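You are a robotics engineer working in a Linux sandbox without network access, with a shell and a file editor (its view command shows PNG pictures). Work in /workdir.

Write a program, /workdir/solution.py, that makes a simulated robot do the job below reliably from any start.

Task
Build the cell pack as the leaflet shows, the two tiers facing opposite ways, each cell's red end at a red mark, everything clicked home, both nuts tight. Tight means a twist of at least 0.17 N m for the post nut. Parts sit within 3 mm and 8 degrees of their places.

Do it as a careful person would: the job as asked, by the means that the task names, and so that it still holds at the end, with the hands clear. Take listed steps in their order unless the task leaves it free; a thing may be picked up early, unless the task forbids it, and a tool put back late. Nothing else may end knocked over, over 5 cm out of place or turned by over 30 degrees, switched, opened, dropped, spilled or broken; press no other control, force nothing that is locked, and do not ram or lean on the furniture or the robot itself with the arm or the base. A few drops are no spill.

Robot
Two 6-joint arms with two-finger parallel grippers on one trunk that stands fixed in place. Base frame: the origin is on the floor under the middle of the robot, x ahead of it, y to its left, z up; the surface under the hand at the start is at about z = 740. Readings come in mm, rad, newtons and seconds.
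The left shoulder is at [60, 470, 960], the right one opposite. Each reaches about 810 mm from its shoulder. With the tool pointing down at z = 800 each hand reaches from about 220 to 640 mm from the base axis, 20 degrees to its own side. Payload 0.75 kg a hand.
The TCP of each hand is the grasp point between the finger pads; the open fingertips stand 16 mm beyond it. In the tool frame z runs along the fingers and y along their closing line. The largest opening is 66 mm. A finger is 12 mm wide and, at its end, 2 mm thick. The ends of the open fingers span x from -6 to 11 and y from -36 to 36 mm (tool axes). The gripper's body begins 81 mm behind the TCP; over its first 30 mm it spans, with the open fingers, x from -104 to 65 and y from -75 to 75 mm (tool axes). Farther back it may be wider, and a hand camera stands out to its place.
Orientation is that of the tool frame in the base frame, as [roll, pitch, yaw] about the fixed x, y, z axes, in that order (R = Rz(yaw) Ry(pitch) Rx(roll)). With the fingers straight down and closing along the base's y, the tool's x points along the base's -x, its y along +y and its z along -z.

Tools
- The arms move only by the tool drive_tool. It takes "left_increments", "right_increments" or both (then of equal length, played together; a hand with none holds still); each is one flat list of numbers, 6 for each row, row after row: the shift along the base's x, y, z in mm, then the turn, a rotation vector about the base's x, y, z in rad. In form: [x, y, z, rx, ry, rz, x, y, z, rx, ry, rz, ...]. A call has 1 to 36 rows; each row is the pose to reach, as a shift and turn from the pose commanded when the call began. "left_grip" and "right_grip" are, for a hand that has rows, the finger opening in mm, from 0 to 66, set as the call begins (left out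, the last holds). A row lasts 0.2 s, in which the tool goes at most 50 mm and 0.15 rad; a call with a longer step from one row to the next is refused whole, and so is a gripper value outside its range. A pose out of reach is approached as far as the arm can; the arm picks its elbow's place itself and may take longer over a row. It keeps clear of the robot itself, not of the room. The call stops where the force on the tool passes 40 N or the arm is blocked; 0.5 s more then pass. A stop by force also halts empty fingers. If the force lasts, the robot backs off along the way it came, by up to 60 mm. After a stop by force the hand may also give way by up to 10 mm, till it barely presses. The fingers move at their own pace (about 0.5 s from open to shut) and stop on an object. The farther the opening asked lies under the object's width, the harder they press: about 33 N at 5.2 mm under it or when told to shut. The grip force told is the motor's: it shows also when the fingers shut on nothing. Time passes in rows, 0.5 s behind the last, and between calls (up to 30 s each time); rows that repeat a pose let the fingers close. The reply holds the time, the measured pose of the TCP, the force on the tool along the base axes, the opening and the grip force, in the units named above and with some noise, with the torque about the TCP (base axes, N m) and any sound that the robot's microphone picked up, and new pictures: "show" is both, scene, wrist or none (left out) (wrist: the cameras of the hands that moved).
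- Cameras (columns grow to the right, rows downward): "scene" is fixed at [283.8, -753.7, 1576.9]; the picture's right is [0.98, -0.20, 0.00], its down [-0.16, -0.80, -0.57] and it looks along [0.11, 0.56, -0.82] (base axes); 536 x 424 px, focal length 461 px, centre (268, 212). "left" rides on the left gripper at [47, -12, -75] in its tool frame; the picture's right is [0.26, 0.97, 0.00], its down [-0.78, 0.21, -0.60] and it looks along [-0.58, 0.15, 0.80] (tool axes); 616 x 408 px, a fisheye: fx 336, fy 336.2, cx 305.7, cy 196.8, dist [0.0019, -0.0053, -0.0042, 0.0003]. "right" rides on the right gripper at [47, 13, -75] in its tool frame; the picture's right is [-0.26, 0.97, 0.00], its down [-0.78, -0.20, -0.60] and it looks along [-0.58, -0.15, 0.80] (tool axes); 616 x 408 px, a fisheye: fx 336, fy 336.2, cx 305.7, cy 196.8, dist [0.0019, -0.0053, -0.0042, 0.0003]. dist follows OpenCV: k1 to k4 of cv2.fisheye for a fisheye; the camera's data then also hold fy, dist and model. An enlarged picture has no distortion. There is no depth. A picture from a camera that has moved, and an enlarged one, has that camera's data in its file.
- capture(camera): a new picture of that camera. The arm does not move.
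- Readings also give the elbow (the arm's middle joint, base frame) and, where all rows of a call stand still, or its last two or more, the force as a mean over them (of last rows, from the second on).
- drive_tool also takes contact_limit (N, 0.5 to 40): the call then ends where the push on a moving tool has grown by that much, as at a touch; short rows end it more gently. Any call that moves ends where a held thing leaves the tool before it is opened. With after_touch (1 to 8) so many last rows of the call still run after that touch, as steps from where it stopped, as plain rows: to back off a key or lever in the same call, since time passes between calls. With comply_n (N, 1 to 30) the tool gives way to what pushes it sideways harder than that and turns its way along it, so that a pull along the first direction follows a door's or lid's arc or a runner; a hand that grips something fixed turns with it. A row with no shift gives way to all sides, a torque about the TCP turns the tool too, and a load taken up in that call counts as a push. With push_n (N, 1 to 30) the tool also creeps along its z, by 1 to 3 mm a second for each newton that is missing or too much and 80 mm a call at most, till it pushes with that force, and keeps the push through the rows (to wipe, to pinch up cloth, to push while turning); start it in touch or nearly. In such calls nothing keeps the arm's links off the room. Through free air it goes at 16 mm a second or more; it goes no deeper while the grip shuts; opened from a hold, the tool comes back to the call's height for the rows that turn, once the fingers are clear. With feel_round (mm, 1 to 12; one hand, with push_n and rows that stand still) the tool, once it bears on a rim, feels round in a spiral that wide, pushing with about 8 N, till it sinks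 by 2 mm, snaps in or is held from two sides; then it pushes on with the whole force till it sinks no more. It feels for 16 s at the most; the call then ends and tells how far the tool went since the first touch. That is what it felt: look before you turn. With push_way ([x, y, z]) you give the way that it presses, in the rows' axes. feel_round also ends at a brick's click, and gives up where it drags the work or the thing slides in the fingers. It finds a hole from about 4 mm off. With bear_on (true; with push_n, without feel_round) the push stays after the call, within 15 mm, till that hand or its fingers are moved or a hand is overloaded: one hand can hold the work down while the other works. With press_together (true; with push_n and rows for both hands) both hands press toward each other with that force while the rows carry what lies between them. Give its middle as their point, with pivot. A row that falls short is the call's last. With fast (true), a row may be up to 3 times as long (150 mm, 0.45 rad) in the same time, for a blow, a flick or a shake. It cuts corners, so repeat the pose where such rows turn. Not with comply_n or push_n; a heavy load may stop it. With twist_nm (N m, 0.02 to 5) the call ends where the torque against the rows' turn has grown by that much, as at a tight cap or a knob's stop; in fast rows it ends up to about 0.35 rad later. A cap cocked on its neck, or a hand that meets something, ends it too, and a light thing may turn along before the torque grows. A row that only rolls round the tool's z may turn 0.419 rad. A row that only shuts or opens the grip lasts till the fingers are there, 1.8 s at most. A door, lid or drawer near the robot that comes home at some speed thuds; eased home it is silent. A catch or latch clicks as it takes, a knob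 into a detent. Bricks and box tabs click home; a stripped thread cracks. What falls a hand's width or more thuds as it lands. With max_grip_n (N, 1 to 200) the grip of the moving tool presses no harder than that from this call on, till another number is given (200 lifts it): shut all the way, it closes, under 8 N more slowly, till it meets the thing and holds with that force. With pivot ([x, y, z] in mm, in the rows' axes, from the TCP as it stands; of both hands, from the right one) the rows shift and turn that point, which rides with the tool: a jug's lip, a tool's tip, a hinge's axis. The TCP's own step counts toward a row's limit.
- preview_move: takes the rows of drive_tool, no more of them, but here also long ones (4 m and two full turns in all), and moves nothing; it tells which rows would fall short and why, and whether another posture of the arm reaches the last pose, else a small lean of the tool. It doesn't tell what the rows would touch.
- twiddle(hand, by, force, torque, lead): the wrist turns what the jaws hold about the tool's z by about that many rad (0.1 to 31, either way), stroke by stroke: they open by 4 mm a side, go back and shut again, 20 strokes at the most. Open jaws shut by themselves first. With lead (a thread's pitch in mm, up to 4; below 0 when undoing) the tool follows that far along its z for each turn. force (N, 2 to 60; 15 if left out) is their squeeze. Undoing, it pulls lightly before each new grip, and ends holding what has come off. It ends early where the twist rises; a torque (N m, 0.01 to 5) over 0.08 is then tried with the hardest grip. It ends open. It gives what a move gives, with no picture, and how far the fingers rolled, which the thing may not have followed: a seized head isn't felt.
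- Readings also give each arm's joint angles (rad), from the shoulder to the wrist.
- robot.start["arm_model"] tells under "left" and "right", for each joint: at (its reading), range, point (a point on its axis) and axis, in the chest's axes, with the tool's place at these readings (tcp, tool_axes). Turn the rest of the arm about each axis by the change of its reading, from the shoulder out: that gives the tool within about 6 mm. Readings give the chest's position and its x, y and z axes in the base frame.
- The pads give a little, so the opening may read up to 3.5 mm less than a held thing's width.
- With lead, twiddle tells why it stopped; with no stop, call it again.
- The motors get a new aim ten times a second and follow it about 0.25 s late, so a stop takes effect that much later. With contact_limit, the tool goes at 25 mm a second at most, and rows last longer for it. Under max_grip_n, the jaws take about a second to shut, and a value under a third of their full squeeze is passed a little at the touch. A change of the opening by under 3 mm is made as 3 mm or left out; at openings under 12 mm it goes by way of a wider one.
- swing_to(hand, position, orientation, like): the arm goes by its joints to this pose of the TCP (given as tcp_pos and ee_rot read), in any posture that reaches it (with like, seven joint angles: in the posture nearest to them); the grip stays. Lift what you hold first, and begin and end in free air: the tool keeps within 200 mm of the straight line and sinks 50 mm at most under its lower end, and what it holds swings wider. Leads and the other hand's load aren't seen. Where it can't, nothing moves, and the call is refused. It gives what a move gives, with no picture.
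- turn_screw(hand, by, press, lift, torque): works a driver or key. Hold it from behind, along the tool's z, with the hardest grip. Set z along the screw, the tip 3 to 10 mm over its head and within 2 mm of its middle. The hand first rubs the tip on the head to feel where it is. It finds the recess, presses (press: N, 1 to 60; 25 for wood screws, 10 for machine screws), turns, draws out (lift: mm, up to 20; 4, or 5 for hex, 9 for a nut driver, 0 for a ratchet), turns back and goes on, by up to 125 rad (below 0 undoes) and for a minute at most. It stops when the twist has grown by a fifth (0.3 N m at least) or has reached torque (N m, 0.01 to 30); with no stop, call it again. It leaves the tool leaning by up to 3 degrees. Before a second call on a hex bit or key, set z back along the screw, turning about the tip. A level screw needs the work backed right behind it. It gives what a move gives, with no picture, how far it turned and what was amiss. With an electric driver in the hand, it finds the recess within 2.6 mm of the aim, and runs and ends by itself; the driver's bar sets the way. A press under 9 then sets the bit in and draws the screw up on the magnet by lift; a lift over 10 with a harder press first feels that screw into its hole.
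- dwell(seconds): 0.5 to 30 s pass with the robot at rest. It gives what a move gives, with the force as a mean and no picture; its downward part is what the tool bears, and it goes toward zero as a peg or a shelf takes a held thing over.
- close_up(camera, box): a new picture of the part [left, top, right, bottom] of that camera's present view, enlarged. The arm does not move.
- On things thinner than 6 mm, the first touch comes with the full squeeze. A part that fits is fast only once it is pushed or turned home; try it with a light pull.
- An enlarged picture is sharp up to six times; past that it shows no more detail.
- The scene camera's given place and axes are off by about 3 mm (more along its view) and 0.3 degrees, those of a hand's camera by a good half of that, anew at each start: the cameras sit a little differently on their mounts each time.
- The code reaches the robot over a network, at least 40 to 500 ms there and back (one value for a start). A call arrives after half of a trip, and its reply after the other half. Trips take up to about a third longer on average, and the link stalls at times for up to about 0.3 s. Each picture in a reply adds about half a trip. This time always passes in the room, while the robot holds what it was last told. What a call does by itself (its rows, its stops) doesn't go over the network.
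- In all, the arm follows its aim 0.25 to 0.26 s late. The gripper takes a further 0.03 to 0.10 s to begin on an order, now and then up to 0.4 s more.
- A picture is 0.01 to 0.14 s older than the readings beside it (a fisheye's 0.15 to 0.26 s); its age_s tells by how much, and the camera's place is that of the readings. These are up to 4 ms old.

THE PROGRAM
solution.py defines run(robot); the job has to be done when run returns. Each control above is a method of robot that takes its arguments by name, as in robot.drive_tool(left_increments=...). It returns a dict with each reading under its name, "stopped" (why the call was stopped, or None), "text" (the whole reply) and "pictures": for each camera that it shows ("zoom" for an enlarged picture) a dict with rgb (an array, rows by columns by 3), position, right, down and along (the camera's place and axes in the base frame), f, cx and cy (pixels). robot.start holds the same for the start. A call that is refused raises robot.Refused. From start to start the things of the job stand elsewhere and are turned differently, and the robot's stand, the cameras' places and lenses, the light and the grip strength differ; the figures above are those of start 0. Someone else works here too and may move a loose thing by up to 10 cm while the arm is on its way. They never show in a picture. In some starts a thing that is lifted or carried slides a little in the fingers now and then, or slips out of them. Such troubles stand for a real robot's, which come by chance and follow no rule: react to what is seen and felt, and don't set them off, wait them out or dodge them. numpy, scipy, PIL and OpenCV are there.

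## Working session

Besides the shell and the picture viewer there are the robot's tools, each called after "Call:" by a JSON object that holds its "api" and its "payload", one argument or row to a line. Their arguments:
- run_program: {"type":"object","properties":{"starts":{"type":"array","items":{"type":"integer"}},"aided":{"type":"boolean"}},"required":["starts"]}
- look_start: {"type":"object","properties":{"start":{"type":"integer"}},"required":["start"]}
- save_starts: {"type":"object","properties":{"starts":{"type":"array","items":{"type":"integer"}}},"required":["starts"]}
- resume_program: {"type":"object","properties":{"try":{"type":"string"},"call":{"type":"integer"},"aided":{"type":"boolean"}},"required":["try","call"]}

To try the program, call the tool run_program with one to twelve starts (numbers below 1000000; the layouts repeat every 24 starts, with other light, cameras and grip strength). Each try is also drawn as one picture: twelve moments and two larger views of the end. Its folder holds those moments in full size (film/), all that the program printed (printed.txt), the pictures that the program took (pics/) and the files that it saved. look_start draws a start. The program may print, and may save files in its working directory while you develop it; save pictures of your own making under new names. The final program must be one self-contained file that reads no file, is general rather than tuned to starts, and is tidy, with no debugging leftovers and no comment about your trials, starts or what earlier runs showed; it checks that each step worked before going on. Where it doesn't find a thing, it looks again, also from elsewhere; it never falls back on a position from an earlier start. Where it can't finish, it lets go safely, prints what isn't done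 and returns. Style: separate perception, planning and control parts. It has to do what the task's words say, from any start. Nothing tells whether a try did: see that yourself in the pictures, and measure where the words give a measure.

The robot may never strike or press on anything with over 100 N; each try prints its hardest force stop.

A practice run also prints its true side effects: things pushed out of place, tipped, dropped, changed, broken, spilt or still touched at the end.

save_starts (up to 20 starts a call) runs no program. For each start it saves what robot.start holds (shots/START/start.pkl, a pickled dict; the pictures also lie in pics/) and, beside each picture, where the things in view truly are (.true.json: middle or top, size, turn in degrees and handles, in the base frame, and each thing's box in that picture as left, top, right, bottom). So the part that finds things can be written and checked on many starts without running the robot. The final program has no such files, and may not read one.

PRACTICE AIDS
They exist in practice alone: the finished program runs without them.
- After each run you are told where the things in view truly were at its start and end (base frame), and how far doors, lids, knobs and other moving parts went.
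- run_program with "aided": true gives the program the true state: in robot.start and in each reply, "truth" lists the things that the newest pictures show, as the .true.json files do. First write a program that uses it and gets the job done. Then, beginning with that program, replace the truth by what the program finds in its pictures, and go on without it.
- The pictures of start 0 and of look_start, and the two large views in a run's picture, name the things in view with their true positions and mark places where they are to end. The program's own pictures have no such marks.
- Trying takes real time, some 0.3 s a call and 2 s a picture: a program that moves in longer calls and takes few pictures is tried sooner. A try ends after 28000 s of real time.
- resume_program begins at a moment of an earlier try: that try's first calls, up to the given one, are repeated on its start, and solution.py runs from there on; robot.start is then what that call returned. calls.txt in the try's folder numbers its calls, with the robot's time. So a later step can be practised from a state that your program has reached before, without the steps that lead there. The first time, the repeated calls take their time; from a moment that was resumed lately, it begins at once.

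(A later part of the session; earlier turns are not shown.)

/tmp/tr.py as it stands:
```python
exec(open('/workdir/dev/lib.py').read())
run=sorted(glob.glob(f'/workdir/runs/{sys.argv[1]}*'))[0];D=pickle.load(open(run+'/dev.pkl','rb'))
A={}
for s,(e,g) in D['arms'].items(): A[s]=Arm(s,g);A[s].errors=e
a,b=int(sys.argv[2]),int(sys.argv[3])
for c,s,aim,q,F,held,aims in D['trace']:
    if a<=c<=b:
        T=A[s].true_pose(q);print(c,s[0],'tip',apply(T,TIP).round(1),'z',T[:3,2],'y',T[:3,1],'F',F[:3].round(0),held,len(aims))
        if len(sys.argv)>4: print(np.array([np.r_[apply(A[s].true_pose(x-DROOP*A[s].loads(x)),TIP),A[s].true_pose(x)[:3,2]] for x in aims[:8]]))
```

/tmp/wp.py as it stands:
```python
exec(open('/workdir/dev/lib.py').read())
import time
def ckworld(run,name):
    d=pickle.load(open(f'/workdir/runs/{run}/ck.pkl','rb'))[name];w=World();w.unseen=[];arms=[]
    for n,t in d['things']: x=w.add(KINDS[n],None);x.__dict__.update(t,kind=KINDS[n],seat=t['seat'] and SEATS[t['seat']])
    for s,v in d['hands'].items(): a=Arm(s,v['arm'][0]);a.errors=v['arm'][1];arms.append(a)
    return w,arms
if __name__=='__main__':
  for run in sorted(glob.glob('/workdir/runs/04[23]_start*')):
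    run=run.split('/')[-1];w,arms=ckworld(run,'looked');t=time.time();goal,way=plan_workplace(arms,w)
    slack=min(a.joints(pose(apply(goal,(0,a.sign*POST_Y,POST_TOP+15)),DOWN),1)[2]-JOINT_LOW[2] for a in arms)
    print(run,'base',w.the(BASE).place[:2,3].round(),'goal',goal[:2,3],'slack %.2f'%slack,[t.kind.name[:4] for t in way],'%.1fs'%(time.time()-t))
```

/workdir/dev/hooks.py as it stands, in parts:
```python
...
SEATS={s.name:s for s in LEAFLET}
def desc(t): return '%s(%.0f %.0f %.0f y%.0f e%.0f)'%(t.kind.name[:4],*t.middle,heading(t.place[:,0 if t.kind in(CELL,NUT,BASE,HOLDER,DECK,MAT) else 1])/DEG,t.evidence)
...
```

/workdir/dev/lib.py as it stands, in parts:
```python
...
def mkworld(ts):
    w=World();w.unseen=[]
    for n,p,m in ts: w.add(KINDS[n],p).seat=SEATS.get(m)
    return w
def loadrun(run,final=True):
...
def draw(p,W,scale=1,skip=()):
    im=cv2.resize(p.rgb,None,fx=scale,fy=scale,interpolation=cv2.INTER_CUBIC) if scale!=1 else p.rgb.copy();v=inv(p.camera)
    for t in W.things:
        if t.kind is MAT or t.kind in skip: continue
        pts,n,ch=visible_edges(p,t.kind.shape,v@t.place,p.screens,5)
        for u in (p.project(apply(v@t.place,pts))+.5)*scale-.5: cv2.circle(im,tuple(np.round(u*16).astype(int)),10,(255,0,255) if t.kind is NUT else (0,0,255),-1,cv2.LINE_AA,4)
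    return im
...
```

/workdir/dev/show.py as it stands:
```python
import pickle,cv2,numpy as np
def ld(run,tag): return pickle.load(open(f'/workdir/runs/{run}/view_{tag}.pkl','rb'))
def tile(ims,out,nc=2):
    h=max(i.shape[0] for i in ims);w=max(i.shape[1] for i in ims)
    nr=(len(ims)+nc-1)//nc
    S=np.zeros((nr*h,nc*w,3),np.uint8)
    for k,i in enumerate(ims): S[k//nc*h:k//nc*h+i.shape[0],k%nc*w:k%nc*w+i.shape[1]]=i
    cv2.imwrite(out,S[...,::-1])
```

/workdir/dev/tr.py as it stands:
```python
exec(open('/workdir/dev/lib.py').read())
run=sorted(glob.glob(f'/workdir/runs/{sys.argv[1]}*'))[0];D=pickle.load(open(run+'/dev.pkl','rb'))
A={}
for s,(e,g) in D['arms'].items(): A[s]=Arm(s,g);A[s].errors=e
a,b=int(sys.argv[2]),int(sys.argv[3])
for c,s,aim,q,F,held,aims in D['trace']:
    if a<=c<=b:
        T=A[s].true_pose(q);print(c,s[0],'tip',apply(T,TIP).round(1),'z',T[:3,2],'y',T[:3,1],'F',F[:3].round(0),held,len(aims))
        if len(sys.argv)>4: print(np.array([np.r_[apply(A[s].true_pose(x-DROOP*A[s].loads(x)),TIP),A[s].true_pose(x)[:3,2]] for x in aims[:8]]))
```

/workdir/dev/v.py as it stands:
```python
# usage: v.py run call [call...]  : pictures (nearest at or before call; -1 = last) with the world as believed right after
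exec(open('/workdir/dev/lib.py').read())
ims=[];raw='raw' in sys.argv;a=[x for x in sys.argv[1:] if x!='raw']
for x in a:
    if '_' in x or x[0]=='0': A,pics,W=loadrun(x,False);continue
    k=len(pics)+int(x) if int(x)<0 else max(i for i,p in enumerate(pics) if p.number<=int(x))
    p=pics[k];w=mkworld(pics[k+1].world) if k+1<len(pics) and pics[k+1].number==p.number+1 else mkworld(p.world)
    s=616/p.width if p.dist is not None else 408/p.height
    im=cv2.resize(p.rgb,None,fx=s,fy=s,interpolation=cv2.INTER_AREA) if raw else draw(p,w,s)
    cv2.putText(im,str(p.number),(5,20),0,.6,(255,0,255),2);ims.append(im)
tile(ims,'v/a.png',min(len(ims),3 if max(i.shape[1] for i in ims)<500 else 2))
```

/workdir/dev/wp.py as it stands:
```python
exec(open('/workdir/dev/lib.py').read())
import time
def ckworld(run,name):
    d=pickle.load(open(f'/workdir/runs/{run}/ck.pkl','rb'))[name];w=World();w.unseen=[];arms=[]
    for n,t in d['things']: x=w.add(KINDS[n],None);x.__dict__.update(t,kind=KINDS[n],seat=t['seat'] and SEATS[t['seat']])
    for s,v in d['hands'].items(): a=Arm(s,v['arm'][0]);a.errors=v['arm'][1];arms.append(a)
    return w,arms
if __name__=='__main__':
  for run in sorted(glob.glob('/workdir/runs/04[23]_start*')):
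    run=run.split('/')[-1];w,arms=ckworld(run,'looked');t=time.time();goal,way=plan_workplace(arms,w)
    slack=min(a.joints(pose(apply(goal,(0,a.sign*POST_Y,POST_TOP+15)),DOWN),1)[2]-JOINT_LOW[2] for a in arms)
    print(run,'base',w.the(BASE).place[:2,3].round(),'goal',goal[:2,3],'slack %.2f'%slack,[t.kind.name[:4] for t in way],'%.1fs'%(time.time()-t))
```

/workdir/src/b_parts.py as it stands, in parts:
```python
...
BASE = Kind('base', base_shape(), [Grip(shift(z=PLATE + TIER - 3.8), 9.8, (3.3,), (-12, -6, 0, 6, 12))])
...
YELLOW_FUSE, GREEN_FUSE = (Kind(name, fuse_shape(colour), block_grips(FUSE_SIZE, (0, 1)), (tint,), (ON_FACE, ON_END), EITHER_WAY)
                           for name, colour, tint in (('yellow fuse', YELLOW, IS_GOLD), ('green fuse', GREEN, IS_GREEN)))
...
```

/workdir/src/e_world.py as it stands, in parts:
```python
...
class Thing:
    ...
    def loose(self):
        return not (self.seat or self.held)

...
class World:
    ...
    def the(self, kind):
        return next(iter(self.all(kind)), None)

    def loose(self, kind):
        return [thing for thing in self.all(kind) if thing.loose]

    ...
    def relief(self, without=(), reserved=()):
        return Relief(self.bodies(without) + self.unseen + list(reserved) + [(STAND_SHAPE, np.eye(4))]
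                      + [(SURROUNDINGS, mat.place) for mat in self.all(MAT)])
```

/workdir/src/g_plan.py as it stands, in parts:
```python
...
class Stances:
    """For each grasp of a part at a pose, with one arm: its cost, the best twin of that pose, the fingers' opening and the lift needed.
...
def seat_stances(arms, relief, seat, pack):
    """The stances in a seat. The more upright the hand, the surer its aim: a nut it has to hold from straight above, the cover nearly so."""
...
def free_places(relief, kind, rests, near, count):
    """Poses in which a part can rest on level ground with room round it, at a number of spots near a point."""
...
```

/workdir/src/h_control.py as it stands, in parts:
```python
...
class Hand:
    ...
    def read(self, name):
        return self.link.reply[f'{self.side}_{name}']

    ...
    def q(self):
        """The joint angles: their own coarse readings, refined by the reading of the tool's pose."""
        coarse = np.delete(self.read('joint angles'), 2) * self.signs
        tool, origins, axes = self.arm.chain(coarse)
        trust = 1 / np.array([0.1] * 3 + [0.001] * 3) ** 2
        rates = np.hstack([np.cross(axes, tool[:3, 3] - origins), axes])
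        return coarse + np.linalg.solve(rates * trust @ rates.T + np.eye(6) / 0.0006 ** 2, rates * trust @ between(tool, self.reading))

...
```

```bash
cd /workdir; for s in 29 37; do echo == $s; grep -E 'gree' runs/045_start$s/log.txt | grep -v '^.....c[0-9]* mat\|fuse(' | cut -c1-140 | head -6; done; python3 dev/v.py 045_start29 1026 1031; cp v/a.png v/b.png;  python3 dev/v.py 045_start37 1113 1119; python3 -c "
import cv2,numpy as np
a,b=cv2.imread('/workdir/v/b.png'),cv2.imread('/workdir/v/a.png');w=max(a.shape[1],b.shape[1]);p=lambda x:np.pad(x,((0,0),(0,w-x.shape[1]),(0,0)))
cv2.imwrite('/workdir/v/a.png',np.vstack([p(a),p(b)]))"
cat > /tmp/n2.py <<'E'
__name__='x';exec(open('/workdir/dev/wp.py').read())
for run in('045_start29','045_start37'):
    w,arms=ckworld(run,'yellow fuse');print([desc(t) for t in w.things if t.loose])
    A,pics,W=loadrun(run);t=W.loose(GREEN_FUSE)[0];print([desc(t) for t in W.things if t.loose],t.place[:3,:3]);rel=W.relief([t])
    for g in (1,4):
        print([np.isfinite(Stances(a,rel,t.kind,t.place,Stances.PICKING,g).costs).sum() for a in arms])
    puts=seat_stances(arms,rel,SEATS['green fuse'],W.the(BASE).place);print('puts',[np.isfinite(p.costs).sum() for p in puts])
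    print(len(free_places(rel,t.kind,t.kind.rests,np.array([370,0]),7)))
E
python3 /tmp/n2.py
```

```text
== 29
 1873 c1017 approach r gree(349 -39 764 y28 e44) cost 7.10 tilts 26 67 w 8.90 20.90 to green fuse
 1887 c1023   measure green fuse 0.37 87 [ -9.37  17.43   0.24 124.08 115.01 -27.08]
 1887 c1023 !! clarify gree(349 -39 764 y28 e44)
 1902 c1029   measure green fuse 0.86 227 [  2.02   0.48  -2.08 -11.01  38.34  -1.27]
 1902 c1029 !! clarify gree(352 -38 762 y18 e44)
 1910 c1033   measure green fuse 0.99 227 [-0.08  0.04  0.65 -0.28 -0.22  0.02]
== 37
 1824 c1111 !! clarify gree(386 -111 754 y-30 e65)
 1829 c1115   measure green fuse 0.87 142 [-0.42  0.02 -0.74  0.03  0.27  0.05]
 1829 c1115 !! clarify gree(386 -111 753 y-30 e65)
 1840 c1120   measure green fuse 0.81 251 [ 0.14  0.68  0.15  0.04  0.43 -0.25]
 1840 c1120 !! clarify gree(386 -110 754 y-30 e65)
 1848 c1125   measure green fuse 0.95 222 [-0.46 -0.6   0.09  0.33 -0.09  0.41]
['base(442 -26 759 y3 e0)', 'mat(489 -55 745 y1 e0)', 'plug(297 74 746 y90 e48)', 'cove(294 -74 763 y-90 e0)', 'gree(349 -39 764 y28 e44)']
['base(442 -25 760 y2 e0)', 'mat(489 -55 745 y1 e0)', 'plug(297 74 746 y90 e0)', 'cove(294 -74 763 y-90 e0)', 'gree(351 -38 763 y18 e0)'] [[-0.62  0.72 -0.31]
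 [-0.21  0.23  0.95]
 [ 0.76  0.65  0.01]]
[np.int64(0), np.int64(0)]
[np.int64(0), np.int64(0)]
puts [np.int64(272), np.int64(410)]
114
['base(510 6 759 y-1 e0)', 'mat(532 -115 745 y-0 e0)', 'plug(499 184 756 y150 e33)', 'gree(386 -111 754 y-30 e65)', 'cove(411 -217 760 y60 e0)']
['base(510 6 759 y-0 e0)', 'mat(532 -115 745 y-0 e0)', 'plug(499 184 756 y150 e0)', 'gree(385 -111 753 y-30 e0)', 'cove(411 -217 760 y60 e0)'] [[-0.    0.87 -0.49]
 [ 0.   -0.49 -0.87]
 [-1.   -0.    0.  ]]
[np.int64(0), np.int64(0)]
[np.int64(0), np.int64(0)]
puts [np.int64(264), np.int64(332)]
147
```

View /workdir/v/a.png

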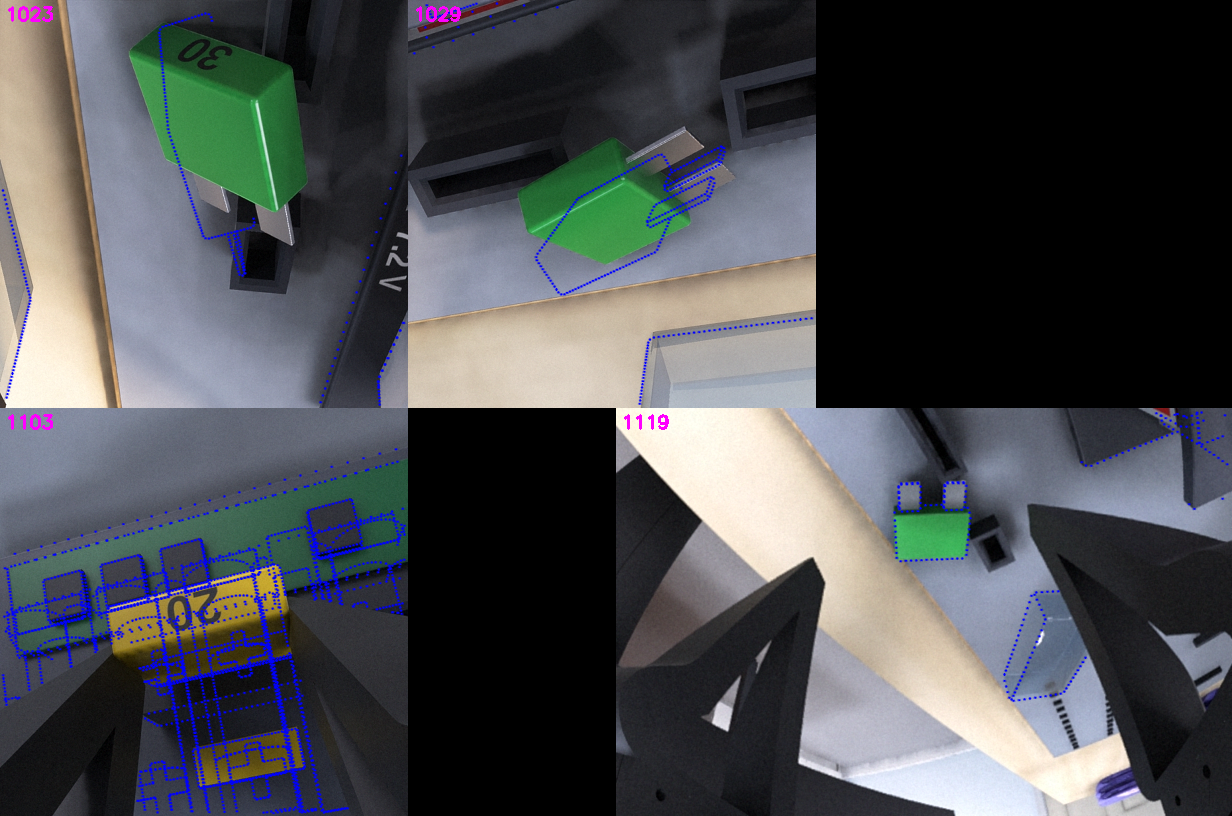

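```bash
cd /workdir; awk '/checkpoint cover/{p=1} p' runs/045_start31/log.txt | grep -E 'approach|measure|grasp' | head -9 | cut -c1-140; echo;  awk '/checkpoint cover/{p=1} p' runs/045_start25/log.txt | grep -E 'approach|measure|grasp' | head -7 | cut -c1-140; python3 dev/tr.py 045_start25 1186 1192; cat > dev/vv.py <<'E'
# vv.py RUN:n,n RUN:n ... -> v/a.png : the pictures at or just before these calls
exec(open('/workdir/dev/lib.py').read())
ims=[]
for a in sys.argv[1:]:
    run,ns=a.split(':');A,pics,W=loadrun(run,False)
    for n in ns.split(','):
        raw=n.endswith('r');n=int(n.rstrip('r'));p=[p for p in pics if p.number<=n][-1];nx=[q for q in pics if q.number>p.number]
        im=p.rgb.copy() if raw else draw(p,mkworld([t for t in (nx[0].world if nx else p.world) if not t[2] and t[0] not in('base',)]))
        im=cv2.resize(im,(int(im.shape[1]*340/im.shape[0]),340),interpolation=cv2.INTER_AREA);cv2.putText(im,run[9:]+':%d'%p.number,(4,18),0,.6,(255,0,255),2);ims.append(im)
rows=[[]]
for im in ims:
    if sum(i.shape[1] for i in rows[-1])+im.shape[1]>1400: rows.append([])
    rows[-1].append(im)
rows=[np.hstack(r) for r in rows];w=max(r.shape[1] for r in rows)
cv2.imwrite('/workdir/v/a.png',np.vstack([np.pad(r,((0,0),(0,w-r.shape[1]),(0,0))) for r in rows])[...,::-1])
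E
python3 dev/vv.py 045_start31:1128,1129,1146 045_start25:1184,1185,1206
```

```text
 1970 c1121 approach l plug(337 -42 745 y158 e35) cost 5.18 tilts 30 60 w 16.60 22.60 to plug
 1980 c1126   measure plug 0.93 182 [ 0.26  2.05  1.97  1.31 -0.41  0.58]
 1990 c1133   grasp miss [-0.5  -2.81  5.06 -0.38 -0.15 -0.07] gap 23.00 0.10
 1999 c1139 approach l plug(338 -41 747 y159 e43) cost 5.11 tilts 29 61 w 16.60 22.60 to plug
 2007 c1143   measure plug 0.96 181 [-0.02  0.1  -0.01 -0.63 -0.69  0.09]
 2017 c1150   grasp miss [ 0.75 -1.88  4.73 -0.33 -0.15  0.15] gap 20.00 0.10
 2027 c1156 approach l plug(340 -45 747 y172 e44) cost 6.11 tilts 44 46 w 16.60 20.10 to plug
 2034 c1160   measure plug 0.85 155 [ 0.45 -0.32 -0.2  -0.91 -1.1   1.73]
 2047 c1166   measure plug 0.91 168 [-1.28 -1.63 -0.94  0.14 -2.07 -0.21]

 2080 c1180 approach r plug(379 -78 755 y-178 e29) cost 3.16 tilts 30 30 w 16.60 28.60 to [282.   78.7 744.9]
 2094 c1186   measure plug 0.98 217 [ 0.19 -0.17  1.27 -1.09 -0.02 -0.07]
 2104 c1193   grasp miss [12.59  0.33 49.67  3.31 -3.18 -0.48] gap 29.10 0.10
 2120 c1201 approach r plug(379 -78 756 y-178 e40) cost 3.04 tilts 29 30 w 16.60 28.60 to [282.   78.7 744.9]
 2135 c1207   measure plug 0.99 218 [ 0.12 -0.11 -0.05  0.09 -0.47 -0.07]
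 2139 c1209   grasp miss [ 2.41  2.14  0.59  0.31 -0.41 -0.16] gap 15.80 33.30
 2157 c1222 approach l plug(281 88 746 y-180 e38) cost 2.48 tilts 45 45 w 16.60 28.60 to plug
1187 r tip [384.6 -80.  805.3] z [ 0.01  0.51 -0.86] y [1.   0.03 0.03] F [ 1. -0.  6.] None 9
1188 r tip [384.6 -80.1 805.4] z [ 0.01  0.52 -0.85] y [1.   0.03 0.04] F [-0. -3.  3.] None 1
1189 r tip [387.6 -79.1 805.2] z [ 0.03  0.53 -0.85] y [1.   0.03 0.05] F [-4. -5.  6.] None 1
1190 r tip [390.1 -79.  805.1] z [ 0.05  0.54 -0.84] y [1.   0.02 0.07] F [ 1.  0. -2.] None 1
1191 r tip [391.1 -78.6 804.7] z [ 0.05  0.54 -0.84] y [1.   0.02 0.07] F [ 0. -4.  6.] None 1
1192 r tip [392.7 -79.5 804.7] z [ 0.05  0.54 -0.84] y [1.   0.02 0.07] F [-2. -2. -1.] None 1
```

View /workdir/v/a.png

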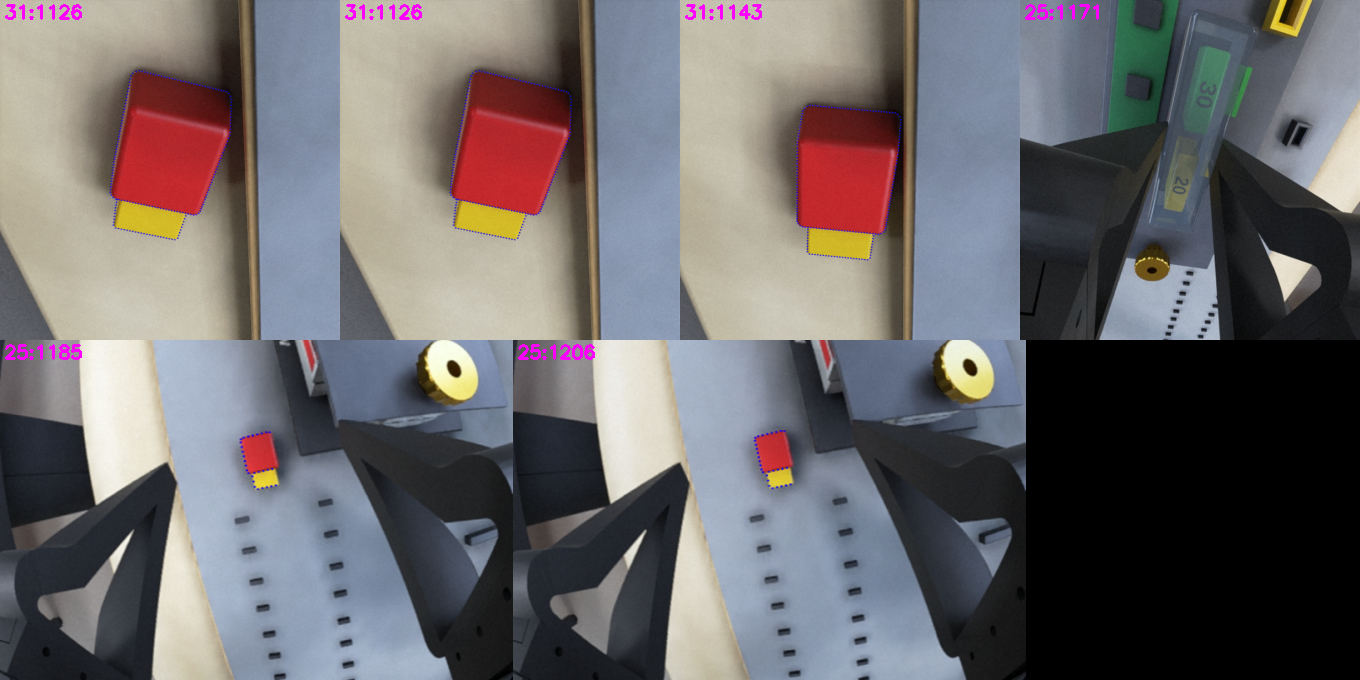

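```bash
cd /workdir; awk '/checkpoint green fuse/{p=1} p' runs/045_start40/log.txt | grep -E 'approach|held|grasp|enter|released|sink|FAILED|measure' | head -30 | cut -c1-120; python3 dev/vv.py 045_start40:1445,1452,1460,1535,1566
```

```text
 2285 c1407 approach r cove(350 -36 754 y89 e0) cost 4.92 tilts 44 45 w 40.20 52.20 to [ 342.  -200.1  780. ]
 2292 c1411   measure cover 0.90 166 [ 1.44  4.74 -3.48  0.2   2.39  0.52]
 2299 c1417   grasp miss [ 2.89  0.39  3.55  0.39 -0.19 -0.25] gap 39.90 12.10
 2309 c1423   held 0.72 100 [ 0.32  0.66 -0.09 -1.37 -1.89 -0.67]
 2314 c1425   sink 11.12 [-2.61 -1.45 -5.36] F [-4.6, -3.1, 10.5]
 2317 c1427   released cove(338 -182 780 y-10 e0) in pack [-179.29 -206.85   28.78   -0.65 -126.42 -126.6 ] gap 52.80
 2319 c1429 approach l cove(338 -182 780 y-10 e0) cost 3.80 tilts 67 22 w 20.00 32.00 to cover
 2331 c1435   measure cover 0.97 46 [-0.23  0.57  0.54 -0.64 -1.17 -0.86]
 2336 c1438   grasp miss [-0.14 -0.16  0.62 -0.23 -0.13 -0.09] gap 20.10 12.80
 2349 c1445   held 0.82 43 [-0.04  0.11 -0.04  0.19  0.07  0.06]
 2356 c1453   held 0.82 44 [ 0.23  0.23 -0.03  0.16  0.54  0.7 ]
 2369 c1463   sink 28.79 [ 2.23 -0.82 -0.58] F [-8.5, 7.6, 16.0]
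 2390 c1467   enter cover 0.00 [37.83 29.92] !!
 2393 c1471   held 0.74 35 [-0.45  0.01 -0.06  0.4  -0.77 -0.95]
 2400 c1479   held 0.80 40 [ 0.17  0.16 -0.03  0.25 -0.21  0.19]
 2413 c1489   sink 24.58 [ 1.63 -1.59  0.04] F [-7.1, 8.9, 14.8]
 2434 c1493   enter cover -0.28 [33.56 27.81] !!
 2436 c1497   held 0.73 32 [ 0.29  0.36 -0.04  0.5   0.64  0.52]
 2444 c1505   held 0.73 40 [ 0.14  0.39 -0.1   0.41  2.15  0.82]
 2451 c1510   sink 22.22 [ 1.73 -0.91 -1.03] F [5.6, -2.8, 15.4]
 2472 c1514   enter cover -0.47 [27.94 22.43] !!
 2475 c1518   held 0.47 25 [-0.36  0.31 -0.14  0.69  0.77 -0.66]
 2483 c1526   held 0.74 84 [-0.83  0.54 -0.4   1.56  2.3  -0.39]
 2495 c1536   sink 19.99 [ 0.5   0.18 -4.56] F [-8.2, 7.7, 10.5]
 2502 c1541   held 0.30 16 [ 6.57 -0.6  -2.24 -0.29 10.44 -0.43]
 2502 c1541   enter cover -0.52 [-31.44 -24.3 ] 
 2504 c1542   released cove(489 33 799 y90 e0) in pack [-32.26  32.19  29.67   5.37   7.03   0.57] gap 31.50
 2517 c1550   sink 7.98 [ -1.29   0.9  -10.49] F [-20.4, 18.8, -1.8]
 2549 c1572 FAILED the cover does not sit in its place
 2558 c1579 approach l cove(518 3 834 y89 e0) cost 1.42 tilts 23 23 w 20.00 32.00 to cover
```

View /workdir/v/a.png

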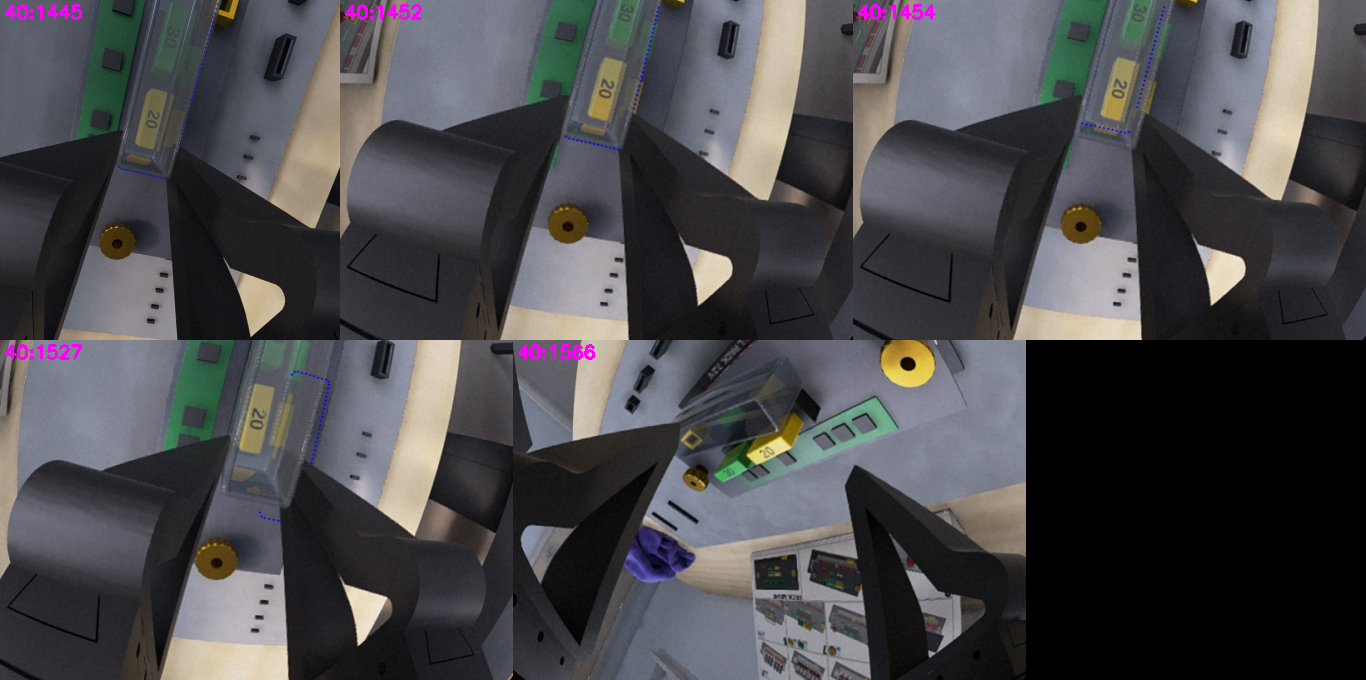

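```bash
cd /workdir; for d in runs/04[2-5]_start*; do echo -n "${d#runs/} "; grep -E 'open side' $d/log.txt | awk '{printf "%s ", $NF}'; echo; done; sed -n 269,291p src/f_find.py; grep -E 'open side|covers|measure cover' runs/045_start40/log.txt | head -14 | cut -c1-120
```

```text
042_start1 0.12 0.00 
042_start10 0.00 -0.04 -0.00 -0.00 -0.04 0.00 -0.13 
042_start11 0.04 -0.01 0.03 -0.03 
042_start12 0.18 -0.03 
042_start14 0.11 -0.01 
042_start15 0.11 0.06 
042_start6 -0.05 -0.14 
042_start8 0.00 0.13 
043_start11 -0.03 0.04 -0.01 0.01 
043_start12 0.18 -0.04 
043_start17 -0.08 -0.12 
043_start18 -0.09 -0.12 
043_start20 -0.08 -0.09 
043_start21 0.06 0.06 0.02 -0.12 -0.06 
043_start22 -0.09 -0.01 -0.09 
043_start23 0.15 0.05 
044_start12 
045_start25 0.18 0.00 
045_start26 0.08 -0.10 0.03 
045_start27 0.09 0.04 
045_start28 -0.06 -0.11 
045_start29 -0.04 0.04 -0.06 0.03 -0.04 0.02 
045_start30 -0.03 -0.15 
045_start31 0.09 0.08 
045_start33 0.05 0.03 0.02 
045_start37 -0.02 -0.11 
045_start40 -0.10 0.06 -0.08 
    def open_side(self, picture, cover):
        """Light through the cover's open side crosses one wall only. Returns how much bluer it is through its top than through its foot."""
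        view, (width, length, height) = inv(picture.camera), COVER_SIZE
        pixels = corners(np.arange(0, picture.width, 4), np.arange(0, picture.height, 4), [0])[:, :2]
        rays, rgb = picture.rays(pixels), picture.sample(pixels, cv2.blur(picture.rgb, (5, 5))) + 1.0
        behind = cast(picture.screens + [(solids, view @ at) for solids, at in self.world.bodies([cover])], rays)[1]

        def through(solids):
            return np.isfinite(cast([(solids, view @ cover.place)], rays)[0])

        def face(z, inset):
            return through([mark(around(0, width - inset), around(0, length - inset), z, SMOKE)])

        blue = np.full(len(pixels), np.nan)
        for ground in (MAT_BLUE, WOOD):
            over = (behind == ground).all(1)
            if (over & ~through(COVER.shape)).sum() > 100:
                tint = np.log(rgb[:, 2] / rgb[:, 0])
                blue[over] = tint[over] - np.median(tint[over & ~through(COVER.shape)])
        foot, top = (blue[face(z, 6) & ~face(height - z, 0) & np.isfinite(blue)] for z in (0, height))
        squarely = abs(unit(cover.middle - picture.camera[:3, 3]) @ cover.place[:3, 2])
        return ramp(squarely, 0.25, 0.5) * (np.quantile(top, 0.75) - np.quantile(foot, 0.75)) if min(len(foot), len(top)) > 40 else 0.0

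  211 c112   covers ['0.68(351 -35 750)', '0.35(341 -35 760)', '0.32(353 -7 780)', '0.25(350 -67 780)']
  229 c116   measure cover 0.96 248 [-0.38 -0.09  1.66  1.23 -2.67  0.16]
  229 c116   open side -0.10
  238 c121   measure cover 1.00 201 [ 1.27 -0.11  0.07 -1.12  2.29 -0.43]
  238 c121   open side 0.06
  246 c125   measure cover 0.92 216 [-2.03 -0.57  1.29 -0.84 -2.05 -0.72]
  246 c125   open side -0.08
 2292 c1411   measure cover 0.90 166 [ 1.44  4.74 -3.48  0.2   2.39  0.52]
 2331 c1435   measure cover 0.97 46 [-0.23  0.57  0.54 -0.64 -1.17 -0.86]
 2565 c1583   measure cover 0.70 75 [  5.99  -0.74   0.73   2.32 -18.15   0.08]
 2593 c1600   measure cover 0.74 75 [-1.91 -2.94  0.15  0.56  1.67  0.6 ]
 2617 c1615   measure cover 0.74 53 [ 1.01 -0.12  0.02  1.15  2.16  0.49]
 2642 c1628   measure cover 0.79 56 [ 0.33  0.15  0.02  1.14  1.04 -0.21]
 2667 c1641   measure cover 0.85 60 [ 0.68  0.02  0.02  1.04  1.65 -0.21]
```

```bash
cd /workdir; for a in 27:869 28:727 40:1086 37:887; do s=${a%:*}; c=${a#*:}; echo == $a; grep -v 'pack True\|text\|unsteady' runs/045_start$s/log.txt | grep -B12 "c$c FAILED" | cut -c7-125 | sed 's/  */ /g'; done; python3 dev/vv.py 045_start27:856r,868r 045_start28:714r,726r 045_start40:1073r,1085r
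```

```text
== 27:869
c831 held 0.81 174 [-0.4 -0.06 0.61 0.16 -0.12 -0.18]
c835 held 0.82 181 [ 0.04 0.04 -0.05 -0.09 0.02 -0.22]
c841 align 1.49 -> 0.27 in 5, above 12.9
c842 sink 19.93 [ -2.51 -1.99 -13.31] F [-7.4, -7.5, 6.9]
c844 press 3 [0.85 1.89 3.19] from [-0.26 -0.03 4.62] tilt0 [12. 12. 14.]
c844 enter right nut 0.00 [5.59] 
c846 let go nut 22.00
c847 released nut(474 -83 826 y-24 e26) in pack [ 2.45 -97.84 63.06 0.62 -0.06 -26.53] gap 35.00
c852 seated nut 0.01 6 [ 0.01 0. 0.01 -0. 0.03 0. ]
c859 seated nut 0.02 4 [-0. 0.01 2.68 -0.01 -0.01 -0. ]
c864 seated nut 0.02 5 [-0.01 0.01 3.01 -0.02 -0.01 -0. ]
c869 seated nut 0.01 4 [ 0. 0.01 -0.67 -0.04 0.01 -0. ]
c869 FAILED the nut does not sit in its place
== 28:727
c696 align 1.96 -> 0.15 in 3, above 12.0
c697 sink 18.99 [ -0.25 3.07 -11.67] F [-5.5, 7.3, 9.2]
c699 press 3 [ 2.15 -0.33 4.93] from [1.56 0.79 5.31] tilt1 [ 10. -11. 16.]
c700 STOPPED drive_tool stopped in row 2 (left hand): it sank and bears again, or is held from two sides; the commanded
c701 !feel [ 0.29 -2.81 -6.16 -1.34 -1.97 0.34]
c701 enter left nut 0.00 [1.27] 
c703 let go nut 21.60
c704 released nut(435 41 821 y-26 e24) in pack [ 4.07 94.91 59.07 -0.6 -2.99 -24.09] gap 34.70
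c709 seated nut 0.02 6 [ 0.01 0.02 9.04 -0.02 0.01 -0. ]
c717 seated nut 0.01 2 [ 0.01 0.01 3.16 -0. -0. 0. ]
c722 seated nut 0.02 5 [ 0. -0. 0.91 0. -0. -0. ]
c727 seated nut 0.03 11 [ 0.03 -0.01 5.89 0.11 0.07 0. ]
c727 FAILED the nut does not sit in its place
== 40:1086
c1031 grasp miss [-0.41 -0.68 -0.14 -0.3 0.06 -0.17] gap 22.00 32.80
c1038 held 0.79 151 [ 0.39 -0.05 2.75 0.15 2.7 0.1 ]
c1046 held 0.26 54 [-2.4 0.91 -1.04 1.25 -7.26 -0.04]
c1055 align 27.93 -> 43.87 in 8, above -9.9
c1056 sink -2.95 [-1.66 -0.81 -3.88] F [8.6, 6.2, -3.1]
c1056 enter right nut 0.00 [-6.43] 
c1058 let go nut 21.70
c1059 released nut(483 -125 811 y-45 e26) in pack [ -38.05 -131.28 47.77 -12.34 5.43 -44.64] gap 33.10
c1069 seated nut 0.01 4 [-0.01 -0.01 8.71 -0.14 0. 0. ]
c1076 seated nut 0.02 4 [ 0.04 0. 10.56 -0.01 0.03 0. ]
c1081 seated nut 0.02 4 [ 0. 0.01 3.11 0.01 -0. -0. ]
c1086 seated nut 0.02 4 [-0. 0. 2.54 -0.01 -0.01 0. ]
c1086 FAILED the nut does not sit in its place
== 37:887
c853 == checkpoint left nut
c853 approach r nut(496 -271 762 y-0 e33) cost 0.59 tilts 3 0 w 22.50 34.50 to right nut
c859 measure nut 0.69 165 [ 1.09 1.62 0.45 -2.7 1.13 -2.63]
c859 seen [ 1.09 1.62 0.45 -2.7 1.13 -2.63] ok
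c861 grasp miss [ 0.43 -0.32 -0.5 -0.14 0. 0.52] gap 22.90 33.00
c868 held 0.80 164 [0.25 0.03 0.56 0.11 0.06 0.05]
c874 held 0.82 171 [ 0.03 0. -0.02 0.02 0.08 0.05]
c883 align 1.42 -> 0.49 in 8, above 19.1
c884 sink 26.07 [ -2.46 -1.71 -19.52] F [8.0, 5.7, 9.6]
c886 press 3 [1.4 2.19 8.84] from [1.35 1.21 4.55] tilt0 [19. 17. 13.]
c887 STOPPED drive_tool stopped in row 2 (right hand): it sank and bears again, or is held from two sides; the commande
c887 let go nut 19.60
c887 FAILED the nut slipped out of the fingers
```

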